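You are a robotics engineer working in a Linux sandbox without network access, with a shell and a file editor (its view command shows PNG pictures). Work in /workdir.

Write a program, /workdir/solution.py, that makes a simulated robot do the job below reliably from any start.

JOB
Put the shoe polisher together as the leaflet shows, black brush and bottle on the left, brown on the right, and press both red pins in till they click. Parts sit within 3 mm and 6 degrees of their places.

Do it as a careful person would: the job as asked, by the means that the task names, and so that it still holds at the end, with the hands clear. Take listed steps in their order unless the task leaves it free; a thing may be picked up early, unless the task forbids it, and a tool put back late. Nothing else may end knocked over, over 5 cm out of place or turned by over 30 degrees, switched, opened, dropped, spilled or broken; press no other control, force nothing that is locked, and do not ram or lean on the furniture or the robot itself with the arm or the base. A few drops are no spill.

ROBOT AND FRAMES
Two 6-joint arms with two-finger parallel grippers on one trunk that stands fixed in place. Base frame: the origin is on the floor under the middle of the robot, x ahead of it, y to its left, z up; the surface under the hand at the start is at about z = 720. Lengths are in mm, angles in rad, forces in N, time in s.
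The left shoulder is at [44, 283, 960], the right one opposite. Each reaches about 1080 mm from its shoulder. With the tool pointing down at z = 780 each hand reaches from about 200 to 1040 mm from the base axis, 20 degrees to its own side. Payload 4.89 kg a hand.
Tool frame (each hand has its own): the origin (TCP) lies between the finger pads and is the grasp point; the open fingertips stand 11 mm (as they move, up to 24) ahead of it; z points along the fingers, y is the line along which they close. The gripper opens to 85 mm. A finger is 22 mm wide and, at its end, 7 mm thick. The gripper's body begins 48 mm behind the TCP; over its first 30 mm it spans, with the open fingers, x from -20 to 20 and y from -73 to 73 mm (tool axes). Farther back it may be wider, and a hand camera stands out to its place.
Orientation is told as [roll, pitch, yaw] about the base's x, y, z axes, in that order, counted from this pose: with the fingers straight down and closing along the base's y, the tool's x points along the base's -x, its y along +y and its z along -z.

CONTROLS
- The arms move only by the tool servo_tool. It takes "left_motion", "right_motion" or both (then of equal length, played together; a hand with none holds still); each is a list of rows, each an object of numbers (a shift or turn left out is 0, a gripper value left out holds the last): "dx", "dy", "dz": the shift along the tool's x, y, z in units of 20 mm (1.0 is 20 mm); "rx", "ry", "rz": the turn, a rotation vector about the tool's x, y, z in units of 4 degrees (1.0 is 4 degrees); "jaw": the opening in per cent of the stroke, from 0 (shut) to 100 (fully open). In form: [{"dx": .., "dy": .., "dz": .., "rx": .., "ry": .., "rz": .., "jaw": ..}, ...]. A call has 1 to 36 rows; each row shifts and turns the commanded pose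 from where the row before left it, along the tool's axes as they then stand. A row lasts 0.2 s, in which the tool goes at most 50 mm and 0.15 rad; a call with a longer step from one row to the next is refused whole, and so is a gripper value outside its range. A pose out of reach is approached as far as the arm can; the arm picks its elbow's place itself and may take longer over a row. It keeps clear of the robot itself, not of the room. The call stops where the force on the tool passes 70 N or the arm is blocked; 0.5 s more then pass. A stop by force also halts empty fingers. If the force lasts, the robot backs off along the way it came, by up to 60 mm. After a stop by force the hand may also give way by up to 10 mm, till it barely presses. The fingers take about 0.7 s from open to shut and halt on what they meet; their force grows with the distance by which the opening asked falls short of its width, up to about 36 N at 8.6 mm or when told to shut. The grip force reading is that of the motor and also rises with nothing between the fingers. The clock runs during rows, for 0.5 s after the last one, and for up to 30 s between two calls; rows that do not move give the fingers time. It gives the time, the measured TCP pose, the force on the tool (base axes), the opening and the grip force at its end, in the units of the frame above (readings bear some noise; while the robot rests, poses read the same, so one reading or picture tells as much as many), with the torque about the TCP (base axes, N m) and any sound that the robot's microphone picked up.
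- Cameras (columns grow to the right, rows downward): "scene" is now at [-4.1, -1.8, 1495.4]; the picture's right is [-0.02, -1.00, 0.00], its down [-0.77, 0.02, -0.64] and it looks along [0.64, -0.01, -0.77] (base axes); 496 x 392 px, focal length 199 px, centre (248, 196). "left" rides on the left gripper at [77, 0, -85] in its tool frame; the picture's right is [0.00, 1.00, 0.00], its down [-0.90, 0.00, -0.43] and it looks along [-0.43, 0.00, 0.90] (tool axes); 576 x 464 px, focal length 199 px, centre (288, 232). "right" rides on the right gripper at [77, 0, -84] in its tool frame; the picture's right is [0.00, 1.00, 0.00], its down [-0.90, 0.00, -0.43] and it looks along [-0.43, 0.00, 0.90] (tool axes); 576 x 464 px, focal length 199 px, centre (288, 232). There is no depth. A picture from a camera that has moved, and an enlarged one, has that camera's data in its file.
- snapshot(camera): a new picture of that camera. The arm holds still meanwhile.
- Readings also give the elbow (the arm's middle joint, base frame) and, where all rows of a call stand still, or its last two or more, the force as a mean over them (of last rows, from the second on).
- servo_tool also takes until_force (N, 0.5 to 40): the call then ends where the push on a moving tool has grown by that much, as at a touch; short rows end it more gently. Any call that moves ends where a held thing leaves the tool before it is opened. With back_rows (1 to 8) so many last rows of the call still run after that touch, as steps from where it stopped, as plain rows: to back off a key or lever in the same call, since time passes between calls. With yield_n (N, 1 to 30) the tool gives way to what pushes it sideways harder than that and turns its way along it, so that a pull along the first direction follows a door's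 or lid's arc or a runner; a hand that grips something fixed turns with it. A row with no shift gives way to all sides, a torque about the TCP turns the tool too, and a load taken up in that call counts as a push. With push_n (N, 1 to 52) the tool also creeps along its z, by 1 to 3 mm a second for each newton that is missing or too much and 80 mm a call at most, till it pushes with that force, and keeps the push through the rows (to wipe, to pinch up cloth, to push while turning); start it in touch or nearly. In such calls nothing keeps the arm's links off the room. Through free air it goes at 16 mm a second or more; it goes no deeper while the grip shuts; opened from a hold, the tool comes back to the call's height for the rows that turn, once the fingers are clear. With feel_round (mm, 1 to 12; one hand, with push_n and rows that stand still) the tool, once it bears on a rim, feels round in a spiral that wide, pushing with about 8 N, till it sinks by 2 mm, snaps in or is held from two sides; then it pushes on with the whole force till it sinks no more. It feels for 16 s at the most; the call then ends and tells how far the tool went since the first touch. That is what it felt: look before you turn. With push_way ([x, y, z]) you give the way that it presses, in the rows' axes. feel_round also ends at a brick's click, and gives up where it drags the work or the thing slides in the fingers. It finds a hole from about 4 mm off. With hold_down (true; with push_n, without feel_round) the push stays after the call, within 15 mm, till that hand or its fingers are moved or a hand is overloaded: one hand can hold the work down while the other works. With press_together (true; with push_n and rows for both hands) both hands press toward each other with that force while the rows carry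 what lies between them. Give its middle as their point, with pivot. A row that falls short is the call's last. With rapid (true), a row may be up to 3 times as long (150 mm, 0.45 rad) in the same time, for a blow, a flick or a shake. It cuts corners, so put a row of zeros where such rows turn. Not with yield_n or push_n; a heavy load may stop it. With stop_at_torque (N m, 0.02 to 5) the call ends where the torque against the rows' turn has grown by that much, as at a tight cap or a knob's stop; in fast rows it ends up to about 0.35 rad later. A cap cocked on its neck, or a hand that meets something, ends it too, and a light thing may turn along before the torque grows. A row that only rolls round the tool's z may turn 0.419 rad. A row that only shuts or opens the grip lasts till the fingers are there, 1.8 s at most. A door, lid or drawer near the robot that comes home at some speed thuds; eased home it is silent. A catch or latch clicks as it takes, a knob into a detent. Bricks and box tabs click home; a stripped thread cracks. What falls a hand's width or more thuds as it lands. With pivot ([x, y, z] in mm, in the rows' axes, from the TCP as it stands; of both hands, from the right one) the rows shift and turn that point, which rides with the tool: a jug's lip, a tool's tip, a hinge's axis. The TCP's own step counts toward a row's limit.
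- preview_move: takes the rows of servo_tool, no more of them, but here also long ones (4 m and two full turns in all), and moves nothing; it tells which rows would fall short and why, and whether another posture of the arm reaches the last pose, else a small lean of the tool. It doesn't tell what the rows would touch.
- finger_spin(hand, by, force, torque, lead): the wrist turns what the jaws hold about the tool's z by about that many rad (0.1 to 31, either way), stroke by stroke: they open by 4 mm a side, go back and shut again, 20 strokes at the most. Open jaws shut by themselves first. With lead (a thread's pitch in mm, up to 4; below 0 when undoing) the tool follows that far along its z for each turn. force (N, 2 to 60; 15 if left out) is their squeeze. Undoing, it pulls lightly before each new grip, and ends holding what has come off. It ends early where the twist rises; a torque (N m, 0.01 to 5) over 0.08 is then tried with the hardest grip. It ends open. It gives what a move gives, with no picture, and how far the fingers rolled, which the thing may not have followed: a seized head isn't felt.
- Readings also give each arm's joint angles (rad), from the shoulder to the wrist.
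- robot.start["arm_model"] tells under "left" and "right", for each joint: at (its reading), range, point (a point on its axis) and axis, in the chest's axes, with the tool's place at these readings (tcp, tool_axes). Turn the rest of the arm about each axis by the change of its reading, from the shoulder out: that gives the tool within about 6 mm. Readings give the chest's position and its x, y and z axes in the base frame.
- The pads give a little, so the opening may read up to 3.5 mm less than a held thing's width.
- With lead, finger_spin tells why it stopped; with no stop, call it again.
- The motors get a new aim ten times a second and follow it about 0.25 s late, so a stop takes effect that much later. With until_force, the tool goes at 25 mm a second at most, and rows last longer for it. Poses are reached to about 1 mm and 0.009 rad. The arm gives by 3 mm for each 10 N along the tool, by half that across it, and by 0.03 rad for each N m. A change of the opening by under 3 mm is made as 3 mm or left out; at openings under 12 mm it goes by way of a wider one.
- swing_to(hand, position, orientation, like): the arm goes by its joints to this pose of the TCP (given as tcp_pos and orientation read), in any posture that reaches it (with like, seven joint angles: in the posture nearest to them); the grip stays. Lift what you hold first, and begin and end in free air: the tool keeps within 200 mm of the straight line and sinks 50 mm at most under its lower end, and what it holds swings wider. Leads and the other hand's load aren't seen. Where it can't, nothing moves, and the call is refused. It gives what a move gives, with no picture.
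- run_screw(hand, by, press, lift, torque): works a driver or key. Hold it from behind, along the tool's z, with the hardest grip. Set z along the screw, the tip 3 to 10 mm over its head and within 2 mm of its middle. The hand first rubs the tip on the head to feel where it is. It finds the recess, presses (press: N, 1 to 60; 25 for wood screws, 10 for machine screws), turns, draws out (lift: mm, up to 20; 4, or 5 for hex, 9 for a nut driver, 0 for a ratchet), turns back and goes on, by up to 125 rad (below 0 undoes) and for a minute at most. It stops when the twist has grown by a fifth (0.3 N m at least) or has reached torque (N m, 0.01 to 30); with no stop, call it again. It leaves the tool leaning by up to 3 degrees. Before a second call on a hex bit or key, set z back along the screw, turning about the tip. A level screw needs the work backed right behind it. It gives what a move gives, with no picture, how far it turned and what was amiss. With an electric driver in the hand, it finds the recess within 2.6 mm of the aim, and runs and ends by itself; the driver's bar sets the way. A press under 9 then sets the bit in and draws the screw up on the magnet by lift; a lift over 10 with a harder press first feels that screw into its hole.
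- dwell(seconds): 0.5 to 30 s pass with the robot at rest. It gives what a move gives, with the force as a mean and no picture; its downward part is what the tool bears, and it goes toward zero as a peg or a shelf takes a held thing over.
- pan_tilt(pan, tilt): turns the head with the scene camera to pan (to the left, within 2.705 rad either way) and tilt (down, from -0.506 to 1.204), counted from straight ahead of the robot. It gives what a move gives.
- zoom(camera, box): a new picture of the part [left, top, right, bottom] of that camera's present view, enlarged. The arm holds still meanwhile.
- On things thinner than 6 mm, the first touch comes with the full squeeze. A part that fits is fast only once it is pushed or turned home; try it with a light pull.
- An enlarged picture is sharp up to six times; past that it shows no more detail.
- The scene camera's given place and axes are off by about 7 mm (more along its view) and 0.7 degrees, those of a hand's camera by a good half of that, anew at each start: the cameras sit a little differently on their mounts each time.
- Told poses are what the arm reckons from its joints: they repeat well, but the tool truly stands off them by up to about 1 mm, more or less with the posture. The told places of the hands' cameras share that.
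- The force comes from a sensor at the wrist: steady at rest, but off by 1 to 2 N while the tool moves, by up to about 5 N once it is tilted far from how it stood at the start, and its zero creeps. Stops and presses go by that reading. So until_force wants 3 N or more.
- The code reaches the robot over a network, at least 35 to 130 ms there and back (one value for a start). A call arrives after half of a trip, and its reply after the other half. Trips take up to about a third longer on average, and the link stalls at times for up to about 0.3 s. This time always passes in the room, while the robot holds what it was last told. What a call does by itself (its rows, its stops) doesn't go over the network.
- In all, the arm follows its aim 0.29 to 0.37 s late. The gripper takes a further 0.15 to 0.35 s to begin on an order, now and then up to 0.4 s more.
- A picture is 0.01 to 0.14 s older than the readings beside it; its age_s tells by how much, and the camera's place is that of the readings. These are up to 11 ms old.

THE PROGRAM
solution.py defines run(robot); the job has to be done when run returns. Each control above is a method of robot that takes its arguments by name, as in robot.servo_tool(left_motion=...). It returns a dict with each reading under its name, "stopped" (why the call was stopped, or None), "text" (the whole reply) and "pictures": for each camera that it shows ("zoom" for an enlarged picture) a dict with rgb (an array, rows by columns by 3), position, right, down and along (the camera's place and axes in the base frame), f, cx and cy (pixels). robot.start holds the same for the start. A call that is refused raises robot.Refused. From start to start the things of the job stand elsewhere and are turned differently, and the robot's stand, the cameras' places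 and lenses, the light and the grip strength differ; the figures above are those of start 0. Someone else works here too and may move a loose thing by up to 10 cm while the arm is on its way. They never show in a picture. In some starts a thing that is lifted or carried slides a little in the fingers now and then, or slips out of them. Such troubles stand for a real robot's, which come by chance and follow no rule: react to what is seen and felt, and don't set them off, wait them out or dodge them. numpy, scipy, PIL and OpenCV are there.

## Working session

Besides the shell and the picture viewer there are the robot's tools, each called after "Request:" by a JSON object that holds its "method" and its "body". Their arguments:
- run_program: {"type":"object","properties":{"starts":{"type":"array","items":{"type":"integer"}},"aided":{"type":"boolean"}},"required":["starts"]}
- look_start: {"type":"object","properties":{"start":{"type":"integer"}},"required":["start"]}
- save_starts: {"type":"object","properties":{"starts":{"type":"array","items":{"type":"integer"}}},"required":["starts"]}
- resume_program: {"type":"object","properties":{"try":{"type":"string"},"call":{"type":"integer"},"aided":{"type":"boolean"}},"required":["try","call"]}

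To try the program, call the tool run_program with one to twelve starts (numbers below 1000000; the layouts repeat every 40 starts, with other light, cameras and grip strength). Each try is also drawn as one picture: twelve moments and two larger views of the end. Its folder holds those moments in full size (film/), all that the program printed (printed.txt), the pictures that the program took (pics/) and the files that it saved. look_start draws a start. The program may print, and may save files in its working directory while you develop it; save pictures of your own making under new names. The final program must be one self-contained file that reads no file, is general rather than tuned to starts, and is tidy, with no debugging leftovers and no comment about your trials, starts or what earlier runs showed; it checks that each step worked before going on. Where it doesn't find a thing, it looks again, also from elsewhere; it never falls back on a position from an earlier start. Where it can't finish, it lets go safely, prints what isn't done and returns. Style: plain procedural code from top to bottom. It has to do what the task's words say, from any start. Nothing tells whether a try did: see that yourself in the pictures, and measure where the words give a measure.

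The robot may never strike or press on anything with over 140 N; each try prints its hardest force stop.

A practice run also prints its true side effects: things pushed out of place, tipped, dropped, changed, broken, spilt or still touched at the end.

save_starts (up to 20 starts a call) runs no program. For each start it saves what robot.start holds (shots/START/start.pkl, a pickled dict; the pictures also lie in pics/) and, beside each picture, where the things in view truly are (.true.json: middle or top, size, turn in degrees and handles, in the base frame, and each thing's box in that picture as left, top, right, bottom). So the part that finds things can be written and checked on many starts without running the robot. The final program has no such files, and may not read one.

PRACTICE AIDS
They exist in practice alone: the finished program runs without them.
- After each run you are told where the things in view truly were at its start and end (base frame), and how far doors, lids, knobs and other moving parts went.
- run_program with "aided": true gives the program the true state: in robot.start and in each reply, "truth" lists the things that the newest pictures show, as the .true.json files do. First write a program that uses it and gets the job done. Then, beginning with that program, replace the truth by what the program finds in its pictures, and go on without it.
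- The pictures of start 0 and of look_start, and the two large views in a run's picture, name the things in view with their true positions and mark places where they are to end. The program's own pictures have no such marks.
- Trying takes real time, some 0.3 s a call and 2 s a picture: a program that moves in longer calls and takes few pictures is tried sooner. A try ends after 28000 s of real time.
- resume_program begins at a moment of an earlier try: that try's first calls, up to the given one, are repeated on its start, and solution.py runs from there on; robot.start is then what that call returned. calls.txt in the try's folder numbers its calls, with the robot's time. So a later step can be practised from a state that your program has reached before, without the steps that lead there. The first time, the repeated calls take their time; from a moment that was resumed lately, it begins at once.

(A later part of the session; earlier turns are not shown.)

```bash
cd /workdir && wc -l src/* && cat build.sh && cat src/10_base* src/15_shapes*
```

```text
   91 src/10_base.py
  271 src/15_shapes.py
  113 src/20_motion.py
  166 src/30_fit.py
  199 src/35_search.py
  290 src/40_table.py
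  267 src/50_plan.py
  611 src/60_job.py
 2008 total
#!/bin/bash
# ./build.sh [dev]
cd /workdir; cat src/*.py | sed -e :a -e '/^\n*$/{$d;N;ba' -e '}' > solution.py
[ "$1" = dev ] && cat dev/wrap.py >> solution.py
[ -n "$2" ] && cat "$2" >> solution.py
python3 -c "import ast;ast.parse(open('solution.py').read())"; wc -l solution.py
"""Assembles the shoe polisher in the leaflet's order.

Both hand cameras are calibrated on the polisher. Every part is found by fitting
its shape to pictures, gripped in a way that is checked against a model of the
table, measured again in the fingers, fitted by feel and checked in its place.
Lengths are in mm, angles in rad unless a name says degrees.
"""
from functools import lru_cache
from itertools import product

import cv2
import numpy as np
from scipy.spatial import ConvexHull
from scipy.spatial.distance import cdist
from scipy.spatial.transform import Rotation

HANDS = ('left', 'right')
SIDE = {'left': 1, 'right': -1}
X, Y, Z = np.eye(3)
DOWN = np.diag([-1.0, 1.0, -1.0])

state = {}


# ---------------------------------------------------------------- geometry

def vec(*values):
    return np.array(values, float)


def unit(v):
    return v / np.maximum(np.linalg.norm(v, axis=-1, keepdims=True), 1e-9)


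def turn(axis, degrees):
    return Rotation.from_rotvec(np.radians(degrees) * np.asarray(axis, float)).as_matrix()


def exp(rotvec):
    return Rotation.from_rotvec(rotvec).as_matrix()


def log(matrix):
    return Rotation.from_matrix(matrix).as_rotvec()


def swing(a, b):
    """The shortest rotation that takes direction a to direction b."""
    axis = np.cross(a, b)
    if np.linalg.norm(axis) < 1e-6:
        return np.eye(3) if a @ b > 0 else turn(unit(np.cross(a, vec(0.3, 0.5, 0.8))), 180)
    return exp(unit(axis) * np.arctan2(np.linalg.norm(axis), a @ b))


def frame(position=(0, 0, 0), axes=np.eye(3)):
    pose = np.eye(4)
    pose[:3, :3], pose[:3, 3] = axes, position
    return pose


def inv(pose):
    return frame(-pose[:3, :3].T @ pose[:3, 3], pose[:3, :3].T)


def apply(pose, points):
    return np.asarray(points, float) @ pose[:3, :3].T + pose[:3, 3]


def shifted(pose, shift):
    return frame(pose[:3, 3] + shift, pose[:3, :3])


def close(first, second, length, angle):
    """Whether two poses differ by less than a length and an angle."""
    change = inv(first) @ second
    return np.linalg.norm(change[:3, 3]) < length and np.linalg.norm(log(change[:3, :3])) < angle


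def apart(first, second):
    """The distance of two poses as seen from above."""
    return np.linalg.norm(first[:2, 3] - second[:2, 3])


def without(things, *left_out):
    return [thing for thing in things if not any(thing is other for other in left_out)]


def degrees_between(a, b):
    return np.degrees(np.arccos(np.clip(unit(a) @ unit(b), -1, 1)))


# ---------------------------------------------------------------- shapes

# Ranges of log(red / green), log(blue / green) and log(brightness) in a picture that is balanced on the mat.
COLOURS = {
    'green': ((-3, -0.2), (-1, -0.03), (-4, 2)),
    'red': ((0.75, 4), (-0.6, 0.3), (-2, 2)),
    'yellow': ((-0.05, 0.45), (-4, -0.55), (-1.2, 2)),
    'black': ((-0.3, 0.2), (-0.3, 0.2), (-5, -0.75)),
    'grey': ((-0.12, 0.12), (-0.15, 0.09), (-2.5, 0.1)),
    'brown': ((0.32, 0.8), (-0.9, -0.15), (-3, 0.1)),
    'white': ((-0.11, 0.12), (-0.27, 0.03), (-0.5, 2)),
    'wood': ((0.1, 0.33), (-0.6, -0.18), (-0.8, 2)),
    'blue': ((-2, -0.2), (0.27, 2), (-3, 2)),
    'metal': ((-0.12, 0.13), (-0.22, 0.08), (-0.5, 2)),
}
MAT_COLOUR = vec(95, 115, 135)
# Marks for how well a shape fits the pictures.
FAIR, SURE = 0.5, 0.68
SLAB_ANGLES = np.radians(np.arange(0, 180, 15))
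SLABS = np.vstack([np.c_[np.cos(SLAB_ANGLES), np.sin(SLAB_ANGLES), 0 * SLAB_ANGLES], Z])
SPOKES = np.array([turn(Z, angle) @ X + sign * Z for angle in range(15, 360, 30) for sign in (1, -1)])
ALONG_Y = turn(X, -90)


def block(centre, half, colour='black', radius=0.0, axes=np.eye(3)):
    """A box rounded about its z. One without height is only a line drawn on a face."""
    return {'pose': frame(centre, axes), 'half': vec(*half), 'radius': radius, 'colour': list(COLOURS).index(colour)}


def rod(low, high, radius, colour='black', base=np.eye(4)):
    return block(apply(base, Z * (low + high) / 2), (radius, radius, abs(high - low) / 2), colour, radius, base[:3, :3])


def outline(piece, spacing):
    """Points round a block's waist with their outward normals and the length that each stands for."""
    radius, core = piece['radius'], piece['half'][:2] - piece['radius']
    rows = []
    for quarter in range(4):
        normal = turn(Z, 90 * quarter)[:2, 0]
        ahead = vec(-normal[1], normal[0])
        length = 2 * abs(core @ ahead)
        count = int(np.ceil(length / spacing - 0.3)) + (length > 1)
        rows += [[*(normal * (abs(core @ normal) + radius) + ahead * length * ((k + 0.5) / count - 0.5)),
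                  *normal, length / count] for k in range(count)]
        count = int(np.ceil(1.57 * radius / spacing)) + 2 * (radius > 0)
        for k in range(count):
            spoke = turn(Z, 90 * (quarter + (k + 0.5) / count))[:2, 0]
            rows.append([*(core * (normal + ahead) + radius * spoke), *spoke, 1.57 * radius / count])
    rows = np.array(rows)
    return np.c_[rows[:, :2], 0 * rows[:, 0]], np.c_[rows[:, 2:4], 0 * rows[:, 0]], rows[:, 4]


def levels(half, spacing):
    count = int(np.ceil(2 * half / spacing))
    return (np.arange(count) + 0.5) * 2 * half / max(count, 1) - half


def block_edges(piece, spacing):
    """Rows of point, tangent and the normals of the two faces that meet there."""
    height = piece['half'][2]
    points, normals, _ = outline(piece, spacing if height else spacing / 2)
    up = np.tile(Z, (len(points), 1))
    tangents = np.cross(up, normals)
    if height == 0:
        return np.stack([points, tangents, up, up], 1)
    rows = [np.stack([points + sign * height * up, tangents, normals, sign * up], 1) for sign in (1, -1)]
    radius, core = piece['radius'], piece['half'] - piece['radius']
    sweep = 10 if radius else 90
    for angle in np.arange(sweep / 2, 360, sweep):
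        spoke, before, after = (turn(Z, angle + part * sweep)[:, 0] for part in (0, -0.5, 0.5))
        rows += [[[core * np.sign(spoke) + radius * spoke + Z * z, Z, before, after]] for z in levels(height, spacing)]
    return np.vstack(rows)


def block_skin(piece, spacing):
    """Surface points, their normals and the area that each stands for."""
    (points, normals, lengths), half = outline(piece, spacing), piece['half']
    heights = levels(half[2], spacing)
    rows = [np.c_[points + Z * z, normals, lengths * 2 * half[2] / len(heights)] for z in heights]
    face = np.array([[x, y, 0] for x in levels(half[0], spacing) for y in levels(half[1], spacing)])
    area = 4 * half[0] * half[1] / len(face)
    face = face[np.linalg.norm(np.maximum(abs(face[:, :2]) - half[:2] + piece['radius'], 0), axis=1) <= piece['radius']]
    rows += [np.c_[face + sign * half[2] * Z, np.tile([0, 0, sign, area], (len(face), 1))] for sign in (1, -1)]
    return np.vstack(rows)


def solids(blocks, pose=np.eye(4)):
    """Each block as the space between 13 pairs of planes."""
    blocks = [piece for piece in blocks if piece['half'][2] > 0]
    places = np.array([pose @ piece['pose'] for piece in blocks])
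    half = np.array([piece['half'] for piece in blocks])
    radius = np.array([[piece['radius']] for piece in blocks])
    axes = places[:, :3, :3].transpose(0, 2, 1)
    corners = (half - radius * (1, 1, 0))[:, None] * np.sign(SPOKES) + radius[:, None] * SPOKES * (1, 1, 0)
    return {'centre': places[:, :3, 3], 'normals': SLABS @ axes, 'support': (half - radius) @ abs(SLABS).T + radius,
            'corners': corners @ axes + places[:, None, :3, 3], 'size': np.linalg.norm(half, axis=1)}


def join(groups):
    return {key: np.concatenate([group[key] for group in groups]) for key in groups[0]}


def slab_distance(across):
    side, end = across[..., :-1].max(-1), across[..., -1]
    return np.where((side > 0) & (end > 0), np.hypot(side, end), np.maximum(side, end))


def distances(group, points):
    """How far each point is from each solid; below zero inside."""
    offsets = np.einsum('nkj,nj->nk', group['normals'], group['centre'])
    across = (points @ group['normals'].reshape(-1, 3).T).reshape(len(points), *offsets.shape) - offsets
    return slab_distance(abs(across) - group['support'])


def distance(group, points):
    return distances(group, points).min(1)


def cloud(points):
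    """Points in small bunches, for a quick test against solids."""
    bunches = [points]
    while len(bunches[0]) > 40:
        bunches = [half for bunch in bunches
                   for half in np.array_split(bunch[np.argsort(bunch[:, np.ptp(bunch, axis=0).argmax()])], 2)]
    bunches = np.array([np.resize(bunch, bunches[0].shape) for bunch in bunches])
    middles = (bunches.max(1) + bunches.min(1)) / 2
    return {'bunches': bunches, 'middles': middles, 'radii': np.linalg.norm(bunches - middles[:, None], axis=2).max(1)}


def clearance(group, points, pose, within):
    """The least distance of a cloud at a pose from the solids, but no more than `within`."""
    middles = apply(pose, points['middles'])
    near = (cdist(middles, group['centre']) - points['radii'][:, None]).min(0) < group['size'] + within
    group = {key: values[near] for key, values in group.items()}
    bunch, solid = np.nonzero(distances(group, middles) - points['radii'][:, None] < within)
    offsets = apply(pose, points['bunches'][bunch]) - group['centre'][solid, None]
    across = abs(offsets @ group['normals'][solid].transpose(0, 2, 1)) - group['support'][solid, None]
    return float(slab_distance(across).min(initial=within))


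def hidden(group, points, eye):
    """Which points lie behind a solid as seen from the eye."""
    rays, centres = points - eye, group['centre'] - eye
    closest = np.clip(rays @ centres.T / (rays ** 2).sum(1)[:, None], 0, 1)[..., None] * rays[:, None]
    ray, solid = np.nonzero(np.linalg.norm(closest - centres, axis=2) < group['size'])
    normals = group['normals'][solid]
    pace = np.einsum('nkj,nj->nk', normals, rays[ray])
    pace = np.where(abs(pace) < 1e-6, 1e-6, pace)
    middle, half = np.einsum('nkj,nj->nk', normals, centres[solid]) / pace, (group['support'][solid] - 0.4) / abs(pace)
    enter, leave = (middle - half).max(1), (middle + half).min(1)
    return np.bincount(ray, (leave > enter) & (enter < 1) & (enter > 0), len(points)) > 0


def shape(blocks, spacing, rests=(np.eye(3),), bevel=0.0, **facts):
    """What looking and planning need to know of a thing made of blocks; rests are the ways it can lie.

    It is told by the colours of its first `telltale` blocks, may stand turned by `sway` degrees either way,
    and counts as found from the mark `least` on. A fit from a good guess has a `lead` over the others.
    """
    edges, skin = [], []
    for piece in blocks:
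        others = [other for other in blocks if other is not piece and other['half'][2] > 0]
        axes, flat = piece['pose'][:3, :3], piece['half'][2] == 0
        rows = block_edges(piece, spacing) @ axes.T
        rows[:, 0] += piece['pose'][:3, 3]
        edges.append(rows[distance(solids(others), rows[:, 0]) > 1.1] if others and not flat else rows)
        if not flat:
            rows = block_skin(piece, spacing)
            rows = np.c_[apply(piece['pose'], rows[:, :3]), rows[:, 3:6] @ axes.T, rows[:, 6],
                         np.full(len(rows), piece['colour'])]
            skin.append(rows[distance(solids(others), rows[:, :3]) > 0.1] if others else rows)
    edges, skin = np.vstack(edges), np.vstack(skin)
    hull = np.vstack([edges[:, 0], skin[:, :3]])
    edges[:, 0] -= bevel * (edges[:, 2] + edges[:, 3]) * ((edges[:, 2] * edges[:, 3]).sum(1) < 0.5)[:, None]
    rng = np.random.default_rng(0)
    return {'telltale': 1, 'sway': 180, 'least': FAIR, 'lead': 0.04, **facts, 'blocks': blocks, 'edges': edges, 'skin': skin,
            'hull': hull[ConvexHull(hull).vertices], 'cloud': cloud(hull),
            'few edges': rng.permutation(edges)[:250].astype(np.float32),
            'few skin': rng.permutation(skin)[:170].astype(np.float32),
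            'rests': [frame(-Z * (hull @ axes[2]).min(), axes) for axes in rests],
            'size': np.linalg.norm(hull, axis=1).max()}


# The polisher's own frame is the frame of the whole job: origin on the mat under its middle, y along the shaft.
SHAFT_HEIGHT, COLLAR, SHAFT_END = 66.0, 74.0, 179.5
PIN_HOLE, WELL, SOCKET = vec(0, 166.5, 71.8), vec(0, 29, 96.1), vec(62, 116, 30)
GUARD_MIDDLE = vec(-24, 0, 61)
MAT = block((-10, 0, -4.5), (180, 450, 4.5))
PLATE = block((0, 0, 6), (80, 175, 6), 'grey', 18)
TABLE = block((0, 0, -59), (1500, 1500, 50))


def ring_shape(radius, thickness, colour, spacing, foot, hub=0):
    half, faces = thickness / 2, [frame(axes=turn(X, angle)) for angle in (0, 180)]
    blocks = [rod(-half, half, radius, colour)] + [rod(-half - 0.2, half + 0.2, hub, 'wood')] * (hub > 0)
    blocks += [rod(half, half, circle, base=face) for face in faces for circle in (6.3, hub) if circle]
    return shape(blocks, spacing, (ALONG_Y, np.eye(3)), 0.25, kind='ring', radius=radius, thickness=thickness,
                 foot=foot, lead=0.25 if hub else 0.04)


def cradle(form, pose):
    """The wooden frame round the foot of a ring that stands on its rim, as a list of solids."""
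    if form['kind'] != 'ring' or abs(pose[2, 2]) > 0.5 or pose[2, 3] > form['radius'] + 5:
        return []
    ahead = unit(np.cross(pose[:3, 2], Z))
    return [solids([block((*pose[:2, 3], form['foot'][2]), form['foot'], axes=np.c_[ahead, np.cross(Z, ahead), Z])])]


def bottle_shape(colour):
    return shape([rod(-37, -24, 17, colour), rod(-24, 4, 17, 'white'), rod(4, 16, 17, colour),
                  rod(16, 37.5, 10, colour)], 7, (np.eye(3), ALONG_Y), 0.25, kind='bottle', telltale=2)


def guard_shape():
    bends = np.array([[0, 0, 18], [0, 0, 86], [-7.5, 0, 99], [-22, 0, 106], [-52.3, 0, 106]]) - GUARD_MIDDLE
    plates = [block((a + b) / 2, (1.8, 43.8, np.linalg.norm(b - a) / 2), 'green', axes=swing(Z, unit(b - a)))
              for a, b in zip(bends, bends[1:])]
    return shape(plates + [block(vec(0, 0, 9) - GUARD_MIDDLE, (4, 30, 9), 'green'),
                           block(vec(-38.3, 0, 114.6) - GUARD_MIDDLE, (7, 18, 7), 'green')], 10,
                 (turn(Y, -65), np.eye(3), turn(Y, 90), turn(X, 90), turn(X, -90)), kind='guard')


def polisher_shape():
    blocks = [block((0, 0, 54), (55, 60, 42), 'green', 15), PLATE]
    for side in (1, -1):
        shaft = frame(Z * SHAFT_HEIGHT, turn(X, -90 * side))
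        blocks += [rod(60, 63, 20, 'metal', shaft), rod(63, COLLAR, 13, 'metal', shaft),
                   rod(COLLAR, SHAFT_END - 3, 6, 'metal', shaft), rod(SHAFT_END, SHAFT_END, 3.3, base=shaft),
                   block(SOCKET * (1, side, 0) + Z * 21, (10.8, 36.8, 9), 'metal'),
                   block(SOCKET * (1, side, 1), (4.5, 30.5, 0)), rod(0, 0, 2.4, base=frame(PIN_HOLE * (1, side, 1))),
                   rod(0, 0, 17.5, base=frame(WELL * (1, side, 1))), rod(0, 0, 23, base=frame(WELL * (1, side, 1)))]
    return shape(blocks, 11, kind='polisher', sway=40)


def gripper_shape(opening):
    """The hand in its tool frame, as blocks."""
    tip, inner = fingertip(opening), opening / 2
    blocks = [block((0, 0, -75), (20, 42, 27)), rod(-250, -102, 39), block((82, 0, -101), (18, 15, 17)),
              block((45, 0, -108), (20, 15, 8)), block((-42, 0, -103), (13, 20, 19))]
    for side in (1, -1):
        blocks += [block((0, side * (inner + 3.5), tip - 18.75), (11, 3.5, 18.75)),
                   block((0, side * (inner + 10.2), tip - 22), (11, 3.3, 16)),
                   block((0, side * (inner + 17), tip - 48), (15, 14, 10)),
                   block((0, side * (inner / 2 + 36), tip / 2 - 74), (19.5, 15 + inner / 8, tip / 2 + 16))]
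    return blocks


def fingertip(opening):
    """How far the fingertips stand ahead of the TCP."""
    return np.sqrt(57.15 ** 2 - (opening / 2 - 5.2) ** 2) - 32.3


SHAPES = {
    'polisher': polisher_shape(),
    'flange': ring_shape(19, 8, 'metal', 5, (23, 11, 5)),
    'black brush': ring_shape(44.5, 30, 'black', 8, (35, 22, 5), 22),
    'brown brush': ring_shape(44.5, 30, 'brown', 8, (35, 22, 5), 22),
    'spacer': ring_shape(13, 16, 'yellow', 5, (17, 15, 3)),
    'buff': ring_shape(43, 22, 'white', 8, (34, 18, 4)),
    'pin': shape([rod(-8, 8, 7, 'red'), rod(-27.5, -8, 1.75, 'metal')], 3, (ALONG_Y, turn(X, 180)), 0.25, kind='pin'),
    'black bottle': bottle_shape('black'),
    'brown bottle': bottle_shape('brown'),
    'guard': guard_shape(),
    'post': shape([rod(-11, 11, 7.5, 'wood'), rod(11, 11, 2.4)], 4, kind='fixture'),
    'stand': shape([block((0, 0, 0), (10.5, 36.5, 8), 'wood'), block((0, 0, 8), (4.7, 30.7, 0))], 7, kind='fixture'),
    'bowl': shape([rod(0, 25, 64, 'blue'), rod(-25, 0, 52, 'blue')], 14, kind='fixture', least=0.3),
    'nail brush': shape([block((0, 0, 12), (18, 50, 8), 'red', 5), block((0, 0, -8), (15, 46, 12))], 10, kind='fixture'),
    'leaflet': shape([block((0, 0, 0), (152, 210, 1.5), 'white')], 24, (turn(Y, -60),), kind='fixture', sway=20),
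}
```

```bash
cd /workdir && cat src/20_motion* src/30_fit*
```

```text
# ---------------------------------------------------------------- arm

SHOULDER = vec(60, 420, 960)
WRIST_OFFSET, UPPER_ARM, FOREARM, WRIST_LINK, TOOL_LENGTH = 134, 425, 392, 100, 242


def posture(hand, pose):
    """The wrist's roll and the places of the arm's joints for a tool pose, or None if it is out of easy reach."""
    mirror, base = vec(1, SIDE[hand], 1), state['base'][hand]
    pose = base @ pose
    along, across = pose[:3, 2] * mirror, pose[:3, 0] * mirror
    wrist = pose[:3, 3] * mirror - TOOL_LENGTH * along
    offset = wrist - SHOULDER
    radius = np.hypot(offset[0], offset[1])
    if radius < 210 or wrist[0] < 190 or wrist[1] < -300:
        return None
    bearing = np.arctan2(offset[1], offset[0]) + np.arcsin(WRIST_OFFSET / radius)
    ahead, normal = vec(np.cos(bearing), np.sin(bearing), 0), vec(-np.sin(bearing), np.cos(bearing), 0)
    if abs(along @ normal) > 0.9:
        return None
    link = unit((along @ ahead) * Z - along[2] * ahead)
    knuckle = wrist - WRIST_LINK * link + WRIST_OFFSET * normal
    out, up = (knuckle - SHOULDER) @ ahead, knuckle[2] - SHOULDER[2]
    span = np.hypot(out, up)
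    roll = np.arctan2(np.linalg.det([link, across, along]), -link @ across)
    if not 230 < span < UPPER_ARM + FOREARM - 8 or out < 60 or abs(roll) > 2.97:
        return None
    lift = np.arctan2(up, out) + np.arccos((UPPER_ARM ** 2 + span ** 2 - FOREARM ** 2) / (2 * UPPER_ARM * span))
    elbow = SHOULDER + UPPER_ARM * (np.cos(lift) * ahead + np.sin(lift) * Z)
    joints = np.vstack([wrist, wrist - WRIST_LINK * link, np.linspace(knuckle, elbow, 5)]) * mirror
    return {'roll': roll, 'bearing': bearing, 'joints': apply(inv(base), joints)}


def tool(hand):
    """The measured pose of a tool."""
    reply = state['reply']
    axes = Rotation.from_euler('xyz', reply[hand + '_orientation']).as_matrix() @ DOWN
    return inv(state['base'][hand]) @ frame(reply[hand + '_tcp_pos'], axes)


def gap(hand):
    return state['reply'][hand + '_finger_gap']


def other_hand(hand):
    return HANDS[1 - HANDS.index(hand)]


def arm_solids(hand):
    arm = posture(hand, tool(hand))
    links = [solids([block(joint, (55, 55, 55), radius=55) for joint in arm['joints']])] if arm else []
    return join([solids(gripper_shape(gap(hand)), tool(hand))] + links)


def between(hand, start, end, step=35.0):
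    """Poses on the straight way from start to end; the wrist rolls the way its joint allows."""
    lean = [log(swing(-Z, pose[:3, 2])) for pose in (start, end)]
    upright = [exp(-tilt) @ pose[:3, :3] @ DOWN for tilt, pose in zip(lean, (start, end))]
    yaw = [np.arctan2(axes[1, 0], axes[0, 0]) for axes in upright]
    spin = (yaw[1] - yaw[0] + np.pi) % (2 * np.pi) - np.pi
    arms = [posture(hand, pose) for pose in (start, end)]
    if all(arms):
        wanted = SIDE[hand] * sum(sign * (arm['roll'] + arm['bearing']) for sign, arm in zip((-1, 1), arms))
        spin += 2 * np.pi * np.round((wanted - spin) / (2 * np.pi))
    shift = end[:3, 3] - start[:3, 3]
    angle = np.degrees(np.hypot(spin, np.linalg.norm(lean[1] - lean[0])))
    count = int(np.ceil(max(np.linalg.norm(shift) / step, angle / 7, 0.5)))
    return [frame(start[:3, 3] + t * shift,
                  exp(lean[0] + t * (lean[1] - lean[0])) @ exp(Z * (yaw[0] + t * spin)) @ DOWN)
            for t in np.arange(1, count + 1) / count]


def play(hand, poses, opening=None, **options):
    """Runs the tool through closely spaced poses and keeps track of its commanded pose."""
    for first in range(0, len(poses), 36):
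        rows, start = [], state['aim'][hand]
        aim = start
        for pose in poses[first:first + 36]:
            step = inv(aim) @ pose
            values = [*step[:3, 3] / 20, *np.degrees(log(step[:3, :3])) / 4]
            rows.append(dict(zip(('dx', 'dy', 'dz', 'rx', 'ry', 'rz'), (round(float(v), 5) for v in values))))
            aim = pose
        if opening is not None:
            rows[0]['jaw'] = float(np.clip(opening / 0.85, 0, 100))
        reply = state['reply'] = state['robot'].servo_tool(**{hand + '_motion': rows}, **options)
        state['heard'] += reply['text'].lower()
        now = tool(hand)
        if reply['stopped'] or 'push_n' in options:
            way = unit(aim[:3, 3] - start[:3, 3])
            on_line = shifted(start, way * (way @ (now[:3, 3] - start[:3, 3])))
            straight = 'push_n' not in options and np.allclose(on_line[:3, :3], now[:3, :3], atol=0.03)
            state['aim'][hand] = on_line if straight and np.linalg.norm(on_line - now) < 2.5 else now
            return reply['stopped']
        if np.linalg.norm(reply[hand + '_contact_force']) < 4:
            miss, twist = now[:3, 3] - aim[:3, 3], log(now[:3, :3] @ aim[:3, :3].T)
            aim = frame(aim[:3, 3] + miss - np.clip(miss, -0.55, 0.55),
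                        exp(twist - np.clip(twist, -0.005, 0.005)) @ aim[:3, :3])
        state['aim'][hand] = aim
    return None


def move(hand, *targets, step=35.0, opening=None, rest=0, **options):
    """Goes through the target poses in straight lines; returns why it stopped early, if it did."""
    poses = [state['aim'][hand]]
    for target in targets:
        poses += between(hand, poses[-1], target, step)
    return play(hand, poses[1:] + poses[-1:] * rest, opening, **options)


def set_jaw(hand, opening):
    play(hand, [state['aim'][hand]] * (3 + int(abs(opening - gap(hand)) / 22)), opening)


# ---------------------------------------------------------------- pictures

EDGE_BINS = 8
SLOPE_UNIT = 4000


def likeness(rgb):
    """For each colour, how well every pixel fits it, from -1 to 1."""
    bluish = (rgb[..., 2] > 1.25 * rgb[..., 0] + 3) & (rgb[..., 2] > 1.08 * rgb[..., 1])
    mat = np.median(rgb[bluish], 0) if bluish.mean() > 0.04 else MAT_COLOUR
    red, green, blue = cv2.split(cv2.GaussianBlur(rgb, (0, 0), 0.8) * (MAT_COLOUR / mat).astype(np.float32) + 6)
    traits = np.log(red / green), np.log(blue / green), np.log((red + green + blue) / 360)
    return np.array([np.clip(np.min([np.minimum(trait - low, high - trait) / softness for trait, (low, high), softness
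                                     in zip(traits, ranges, (0.04, 0.04, 0.2))], 0), -1, 1)
                     for ranges in COLOURS.values()], np.float16)


def develop(camera, picture, scale=1.0):
    """Turns a picture into a view: its camera, its colours, its gradients and its edge strength by direction."""
    axes = np.array([picture['right'], picture['down'], picture['along']]).T
    rgb = cv2.resize(np.asarray(picture['rgb'], np.float32), None, fx=scale, fy=scale, interpolation=cv2.INTER_AREA)
    soft = cv2.GaussianBlur(np.sqrt(rgb + 4), (0, 0), 1.0)
    slope = [cv2.Sobel(soft, -1, *order, ksize=1, scale=0.5) for order in ((1, 0), (0, 1))]
    xx, xy, yy = ((slope[a] * slope[b]).sum(2) for a, b in ((0, 0), (0, 1), (1, 1)))
    across = [np.sqrt(np.maximum(c * c * xx + 2 * c * s * xy + s * s * yy, 0))
              for c, s in ((float(np.cos(a)), float(np.sin(a))) for a in np.arange(EDGE_BINS) * np.pi / EDGE_BINS)]
    edges = [np.clip((across[k] - 2 * across[k - EDGE_BINS // 2] - 0.1) / 0.4, 0, 1) for k in range(EDGE_BINS)]
    return {'camera': camera, 'told': frame(picture['position'], Rotation.from_matrix(axes).as_matrix()),
            'f': scale * picture['f'], 'centre': scale * vec(picture['cx'], picture['cy']) - 0.5,
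            'limit': vec(*rgb.shape[1::-1]) - 1, 'slope': [(SLOPE_UNIT * layer).astype(np.int16) for layer in slope],
            'edges': np.array(edges, np.float16), 'colours': likeness(rgb), 'screens': []}


def viewpoint(view):
    return inv(state['base'][view['camera']]) @ view['told'] @ state['mount'][view['camera']]


def project(view, points):
    """Pixels of points that are given in the camera's frame."""
    return view['centre'] + view['f'] * points[..., :2] / np.maximum(points[..., 2:], 1)


def in_picture(view, pixels, margin=3):
    return ((pixels > margin) & (pixels < view['limit'] - margin)).all(-1)


def lookup(maps, layer, pixels):
    columns, rows = (np.clip(np.rint(pixels[..., k]), 0, maps.shape[2 - k] - 1).astype(int) for k in (0, 1))
    return maps[layer, rows, columns].astype(np.float32)


def blurred(maps, sigma):
    return np.array([cv2.GaussianBlur(layer.astype(np.float32), (0, 0), sigma) for layer in maps])


def showing(edges, eyes):
    """Edges that show from an eye: outlines, and sharp creases between two faces that are seen."""
    first, second = (eyes @ edges[:, k].T > (edges[:, k] * edges[:, 0]).sum(1) for k in (2, 3))
    smooth = abs((edges[:, 2] * edges[:, 3]).sum(-1) - 0.9) < 0.095
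    return (first != second) | (first & second & ~smooth)


def edge_normals(points, tangents):
    """Directions across edges in the picture, from points and tangents in the camera's frame."""
    along = tangents[..., :2] * points[..., 2:] - points[..., :2] * tangents[..., 2:]
    return unit(along[..., ::-1] * (-1, 1))


def edge_bins(normals):
    return np.rint(np.arctan2(normals[..., 1], normals[..., 0]) * EDGE_BINS / np.pi).astype(int) % EDGE_BINS


def visible_edges(form, pose, view, others):
    """The edges of a shape at a pose that nothing hides in this view."""
    camera = viewpoint(view)
    eye = camera[:3, 3]
    edges = form['edges'][showing(form['edges'], apply(inv(pose), eye))]
    points = apply(pose, edges[:, 0])
    seen = apply(inv(camera), points)
    free = in_picture(view, project(view, seen)) & (seen[:, 2] > 25)
    screens = join([solids(form['blocks'], pose)] + others + view['screens'])
    free[free] = ~hidden(screens, points[free], eye)
    return edges[free]


# ---------------------------------------------------------------- fitting shapes to edges

def best_shift(view, pixels, normals, span):
    """The shift in the picture, up to span pixels, that lays an outline on the most edges."""
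    step = max(1.0, span / 24)
    steps = np.arange(-span, span + 0.1, step)
    shifts = np.stack(np.meshgrid(steps, steps), -1).reshape(-1, 2)
    hits = lookup(blurred(view['edges'], 1.2 * step), edge_bins(normals), pixels + shifts[:, None]).mean(1)
    return shifts[np.argmax(hits * (1 - 0.15 * ((shifts / span) ** 2).sum(1)))]


def nearest_edges(view, pixels, normals, reach):
    """For each point, how far along its normal the likeliest edge lies, and whether there is one."""
    spread = np.linspace(-1, 1, 25)
    probes = (pixels[:, None] + (reach[:, None] * spread)[..., None] * normals[:, None]).astype(np.float32)
    dx, dy = (cv2.remap(layer, probes[..., 0], probes[..., 1], cv2.INTER_CUBIC) / SLOPE_UNIT for layer in view['slope'])
    nx, ny = normals[:, 0, None, None], normals[:, 1, None, None]
    across, along = np.linalg.norm(dx * nx + dy * ny, axis=2), np.linalg.norm(dy * nx - dx * ny, axis=2)
    before, here, after = across[:, :-2], across[:, 1:-1], across[:, 2:]
    peaks = (here > before) & (here >= after) & (here > 0.13) & (here > 1.5 * along[:, 1:-1])
    pick = np.arange(len(pixels)), (peaks * np.minimum(here, 0.8) * np.exp(-1.2 * spread[1:-1] ** 2)).argmax(1)
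    fraction = 0.5 * (before - after)[pick] / np.minimum((before - 2 * here + after)[pick], -1e-6)
    return reach * (spread[1:-1][pick[1]] + np.clip(fraction, -1, 1) / 12), peaks[pick]


def nudge(values):
    return frame(values[:3], exp(np.radians(values[3:6])))


def fit(form, pose, views, doubt, others=(), span=0.0, reaches=(3, 2, 1.2, 0.8), basis=np.eye(4), mount_doubt=None):
    """Moves a shape till its edges lie on those in the views.

    doubt tells how far the pose may be off, in mm and degrees about the basis (a frame of the shape).
    With span, each view is first searched that many mm around. With mount_doubt the camera's seat is
    fitted as well. Returns the pose, the share of edge points that found their edge, and the seat's change.
    """
    doubt = np.maximum(np.r_[doubt, mount_doubt or ()], 1e-3)
    values, support = np.zeros(len(doubt)), 0.0
    cameras = [inv(viewpoint(view)) for view in views]

    def moved(x):
        return pose @ basis @ nudge(x) @ inv(basis), nudge(x[6:]) if mount_doubt else np.eye(4)

    def misses(x):
        placed, seat = moved(x)
        return np.concatenate([((project(view, apply(inv(seat) @ camera @ placed, points)) - targets) * weights).sum(1)
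                               for view, camera, points, targets, weights in matches])

    for stage, reach in enumerate(reaches):
        placed, seat = moved(values)
        matches, total = [], 0
        for view, camera in zip(views, cameras):
            edges = visible_edges(form, placed, view, list(others))
            if len(edges) < 6:
                continue
            into = inv(seat) @ camera @ placed
            seen = apply(into, edges[:, 0])
            pixels, normals = project(view, seen), edge_normals(seen, edges[:, 1] @ into[:3, :3].T)
            scale = view['f'] / seen[:, 2]
            if span and stage == 0:
                pixels = pixels + best_shift(view, pixels, normals, span * np.median(scale))
            offsets, found = nearest_edges(view, pixels, normals, np.maximum(reach * scale, 2.0))
            weights = normals / np.maximum(0.3 * reach * scale, 0.5)[:, None]
            matches.append((view, camera, edges[found, 0], (pixels + offsets[:, None] * normals)[found], weights[found]))
            total += len(edges)
        if total == 0:
            return pose, 0.0, np.eye(4)
        for _ in range(2):
            miss = misses(values)
            slopes = np.stack([(misses(values + 1e-3 * step) - miss) / 1e-3 for step in np.eye(len(values))], 1)
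            change = np.zeros(len(values))
            for repeat in range(8):
                trust = 0.25 / (1 + (miss + slopes @ change) ** 2) if repeat else np.full(len(miss), 0.1)
                change = -np.linalg.solve(slopes.T @ (slopes * trust[:, None]) + np.diag(doubt ** -2),
                                          slopes.T @ (trust * miss) + values / doubt ** 2)
            values = values + change
        support = np.sum(abs(misses(values)) < 2) / total
    placed, seat = moved(values)
    return placed, support, seat
```

```bash
cd /workdir && cat src/35_search*
```

```text
# ---------------------------------------------------------------- searching

def over(piece, points):
    return (abs(points[..., :2] - piece['pose'][:2, 3]) < piece['half'][:2]).all(-1)


def ground(points):
    """The height of what lies under points: the polisher's plate, the mat or the table."""
    return np.where(over(PLATE, points), 12.0, np.where(over(MAT, points), 0.0, -9.0))


def sharpness(view, point):
    """Pixels for each mm at a point, or 0 where the view doesn't hold it."""
    camera = viewpoint(view)
    seen = apply(inv(camera), point)
    covered = view['screens'] and hidden(join(view['screens']), point[None], camera[:3, 3])[0]
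    return view['f'] / seen[2] if seen[2] > 25 and in_picture(view, project(view, seen)) and not covered else 0.0


def open_pixels(view, others):
    """Where in a view no known thing is; what is flat doesn't count."""
    mask = np.ones(view['edges'].shape[1:], np.uint8)
    into = inv(viewpoint(view))
    for group in others + view['screens']:
        for corners in group['corners'][group['corners'][..., 2].max(1) > 15]:
            seen = apply(into, corners)
            if (seen[:, 2] > 8).sum() > 2:
                pixels = np.clip(project(view, seen[seen[:, 2] > 8]), -8000, 8000)
                cv2.fillConvexPoly(mask, cv2.convexHull(np.rint(pixels).astype(np.int32)), 0)
    return mask.astype(np.float32)


def evidence(form, view, others, spot):
    """A view's colours and edges round a spot, without the known things, at two scales that suit the shape."""
    into = inv(viewpoint(view))
    seen = apply(into, spot)
    size = form['size'] * view['f'] / max(seen[2], 60)
    low, high = (np.clip(project(view, seen) + sign * 3 * size, 0, view['limit'] - 8).astype(int) for sign in (-1, 1))
    window = np.s_[low[1]:high[1] + 8, low[0]:high[0] + 8]
    mask, shrink = open_pixels(view, others)[window], min(1.0, 45 / size)
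    colours, edges = (np.array([cv2.resize(layer[window] * mask, None, fx=shrink, fy=shrink, interpolation=cv2.INTER_AREA)
                                for layer in layers]) for layers in (view['colours'], view['edges']))
    scales = []
    for sigma in (max(0.09 * size * shrink, 1.3), max(0.03 * size * shrink, 0.8)):
        lines = blurred(edges, sigma)
        lines = np.clip((lines - 0.6 * lines.mean(0)) * (1 + sigma), 0, 1)
        scales.append([np.pad(maps, ((0, 0), (1, 1), (1, 1))) for maps in (blurred(colours, sigma), lines)])
    return {'into': into, 'f': view['f'] * shrink, 'centre': (view['centre'] - low + 0.5) * shrink + 0.5, 'scales': scales}


def rate(form, poses, clues, scale):
    """How well a shape at each of many poses explains the colours and edges."""
    skin, edges = form['few skin'], form['few edges']
    total = np.zeros(len(poses))
    for clue in clues:
        colours, lines = clue['scales'][scale]
        placed = (clue['into'] @ poses).astype(np.float32)
        axes, origins = placed[:, :3, :3].transpose(0, 2, 1), placed[:, None, :3, 3]
        eyes = -(origins @ placed[:, :3, :3])
        facing = np.maximum((unit(eyes[:, 0]) @ skin[:, 3:6].T), 0) * skin[:, 6]
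        shades = lookup(colours, skin[:, 7].astype(int), project(clue, skin[:, :3] @ axes + origins))
        total += (facing * shades).sum(1) / (0.5 * facing.sum(1) + skin[:, 6].sum() / 8)
        which, edge = np.nonzero(showing(edges, eyes[:, 0]))
        seen, tangents = ((edges[:, k] @ axes)[which, edge] for k in (0, 1))
        seen += origins[which, 0]
        hits = lookup(lines, edge_bins(edge_normals(seen, tangents)), project(clue, seen))
        total += 2 * np.bincount(which, hits, len(poses)) / np.maximum(np.bincount(which, None, len(poses)), 1)
    return total / len(clues)


def jostle(poses, mm, degrees, rng):
    """Copies of poses, each shifted and turned at random; mm and degrees are the spreads along x, y, z."""
    moved = poses.copy()
    moved[:, :3, 3] += rng.normal(0, 1, (len(poses), 3)) * mm
    moved[:, :3, :3] = exp(np.radians(rng.normal(0, 1, (len(poses), 3)) * degrees)) @ poses[:, :3, :3]
    return moved


def best_poses(form, spot, clues, rng):
    """The poses near a spot that explain the views best: many tries, of which the better ones are refined."""
    size, count, leans = form['size'], 900, form['kind'] == 'guard'
    floor = 0.0 if form['kind'] == 'polisher' else ground(spot)
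    tries = []
    for rest in form['rests']:
        poses = np.tile(shifted(rest, vec(*spot[:2], floor)), (count, 1, 1))
        poses[:, :3, :3] = exp(np.radians(form['sway']) * rng.uniform(-1, 1, (count, 1)) * Z) @ rest[:3, :3]
        poses = jostle(poses, vec(0.25, 0.25, 0) * size, 0, rng)
        if leans:
            poses[::2] = jostle(poses[::2], 0, vec(18, 18, 0), rng)
            poses[::2, 2, 3] = floor - (poses[::2, 2, :3] @ form['hull'].T).min(1)
        tries.append(poses[np.argsort(-rate(form, poses, clues, 0))[:40 // len(form['rests'])]])
    poses = np.vstack(tries)
    for stage, spread in enumerate((1, 1, 0.7, 0.7, 0.5, 0.5, 0.35, 0.25, 0.2, 0.12, 0.08)):
        free = leans or stage > 5 and form['kind'] in ('ring', 'pin')
        brood = jostle(np.repeat(poses, 24, 0), spread * size * vec(0.12, 0.12, 0.08 * free),
                       spread * vec(7 * free, 7 * free, min(12, form['sway'] / 6)), rng).reshape(-1, 24, 4, 4)
        brood[:, 0] = poses
        scores = rate(form, brood.reshape(-1, 4, 4), clues, int(stage > 5)).reshape(-1, 24)
        order = np.argsort(-scores.max(1))[:max(int(0.75 * len(poses)), 4)]
        poses = brood[order, scores[order].argmax(1)]
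    return poses[:2]


def colour_marks(form, pose, views, others):
    """The share of a shape's visible skin that has its colour, and of the space just round it that hasn't."""
    skin = form['few skin']
    points, normals = apply(pose, skin[:, :3]), skin[:, 3:6] @ pose[:3, :3].T
    screens = others + cradle(form, pose) + [solids([TABLE])]
    neighbours = [group for group in others if group['size'].max() < SHAPES['leaflet']['size'] - 20]
    inside, outside, witnesses = np.full(2, 1e-6), vec(0.24, 0.3), 0
    for view in views:
        camera = viewpoint(view)
        weights = np.maximum((unit(camera[:3, 3] - points) * normals).sum(1), 0) * skin[:, 6]
        seen = apply(inv(camera), points)
        pixels = project(view, seen)
        free = in_picture(view, pixels) & (seen[:, 2] > 25) & (weights > 0)
        free[free] = ~hidden(join(screens + view['screens']), points[free], camera[:3, 3])
        shades = (lookup(view['colours'], skin[free, 7].astype(int), pixels[free]) + 1) / 2
        inside += weights[free] @ shades, weights[free].sum()
        if weights[free].sum() > 0.25 * weights.sum():
            witnesses += 1
            contour = cv2.convexHull(project(view, apply(inv(camera) @ pose, form['hull'])).astype(np.float32))[:, 0]
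            contour = np.linspace(contour, np.roll(contour, 1, 0), 4, endpoint=False)
            lengths = np.linalg.norm(contour[1] - contour[0], axis=1) / np.ptp(contour[0], axis=0).max()
            spokes = contour - pixels.mean(0)
            halo = contour + 0.15 * spokes + 2 * unit(spokes)
            weights = lengths * in_picture(view, halo) * lookup(open_pixels(view, neighbours)[None], 0, halo)
            outside += (weights * (1 - lookup(view['colours'], form['blocks'][0]['colour'], halo)) / 2).sum(), weights.sum()
    return (inside[0] / inside[1], outside[0] / outside[1]) if witnesses >= min(2, len(views)) else (0.0, 0.0)


def settle(form, pose, views, others, doubt, span=0.0, basis=np.eye(4), wide=False):
    """Fits a shape from a rough pose, if wide from a very rough one; returns the pose and a mark from 0 to 1."""
    screens, reach = others + cradle(form, pose), np.clip(form['size'] / 12, 2, 4)
    if wide:
        pose = fit(form, pose, views, 3 * np.asarray(doubt), screens, span, form['size'] / vec(5, 5, 7, 7, 10, 14), basis)[0]
    pose, support, _ = fit(form, pose, views, doubt, screens, span * (not wide), (reach, reach, 0.7 * reach, 1.2, 0.9), basis)
    inside, outside = colour_marks(form, pose, views, others)
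    return pose, float(np.sqrt(support * inside * outside))


def best_fit(fits, lead=0.0):
    """The fit with the best mark; the first one has a lead."""
    best = max(fits, key=lambda pair: pair[1])
    return best if best[1] > fits[0][1] + lead else fits[0]


def colour_votes(form, views, others, spots):
    """For a grid of spots, how much more the views show the shape's colours there than round about."""
    votes, maps = np.zeros(spots.shape[:2]), []
    for view in views:
        mask = open_pixels(view, others)
        sigma = 0.2 * form['size'] * view['f'] / max(np.linalg.norm(viewpoint(view)[:3, 3] - spots, axis=2).min(), 150)
        shades = [mask * (view['colours'][piece['colour']] + 1) / 2 for piece in form['blocks'][:form['telltale']]]
        maps.append(blurred([mask] + shades, np.clip(sigma, 1, 14)))
    for rest in form['rests'][:2]:
        points = spots + (ground(spots) + rest[2, 3])[..., None] * Z
        sums = np.zeros((1 + form['telltale'], *votes.shape))
        for view, layers in zip(views, maps):
            seen = apply(inv(viewpoint(view)), points)
            pixels = project(view, seen)
            sums += [lookup(layers, k, pixels) * in_picture(view, pixels) * (seen[..., 2] > 25) for k in range(len(layers))]
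        votes = np.maximum(votes, form['telltale'] * sums[1:].min(0) / (sums[0] + 0.7))
    return votes - 0.8 * cv2.GaussianBlur(votes, (0, 0), 6)


def seek(form, views, others, low, high, count=1):
    """Looks for things of one shape between two corners on the table; returns (pose, mark), the best first."""
    rng = np.random.default_rng(len(views))
    step = max(form['size'] / 4, 4.0)
    spots = np.stack(np.meshgrid(np.arange(low[0], high[0], step), np.arange(low[1], high[1], step), 0.0), -1)[:, :, 0]
    untried = np.ones(spots.shape[:2], bool)
    found, known = [], list(others)
    votes = colour_votes(form, views, known, spots)
    for _ in range(2 * count + 5):
        peak = np.unravel_index((votes * untried).argmax(), votes.shape)
        if votes[peak] * untried[peak] < 0.07 or sum(mark > SURE for _, mark in found) >= count:
            break
        untried &= np.linalg.norm(spots - spots[peak], axis=2) > form['size']
        spot = spots[peak] + form['rests'][0][:3, 3]
        near = sorted((view for view in views if sharpness(view, spot)), key=lambda view: -sharpness(view, spot))[:4]
        if not near:
            continue
        clues, pose, mark = [evidence(form, view, known, spot) for view in near], None, -1.0
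        for again in range(4):
            tries = best_poses(form, pose[:3, 3] if again % 2 else spot, clues, rng)
            pose, mark = best_fit([(pose, mark)] + [settle(form, start, near, known, (4, 4, 4, 6, 6, 6), wide=wide)
                                                    for start in tries for wide in (False, True)])
            if not (0.2 < mark < 0.9 if form['kind'] == 'guard' else 0.35 < mark < 0.6 and not again):
                break
        points = apply(pose, form['few skin'][:, :3])
        clash = known and (distance(join(known), points) < 0.5).mean() > 0.25
        if mark > form['least'] and not clash and -14 < points[:, 2].min() < 30:
            found.append((pose, mark))
            known.append(solids(form['blocks'], pose))
            votes = colour_votes(form, views, known, spots)
    return sorted(found, key=lambda pair: -pair[1])[:count]
```

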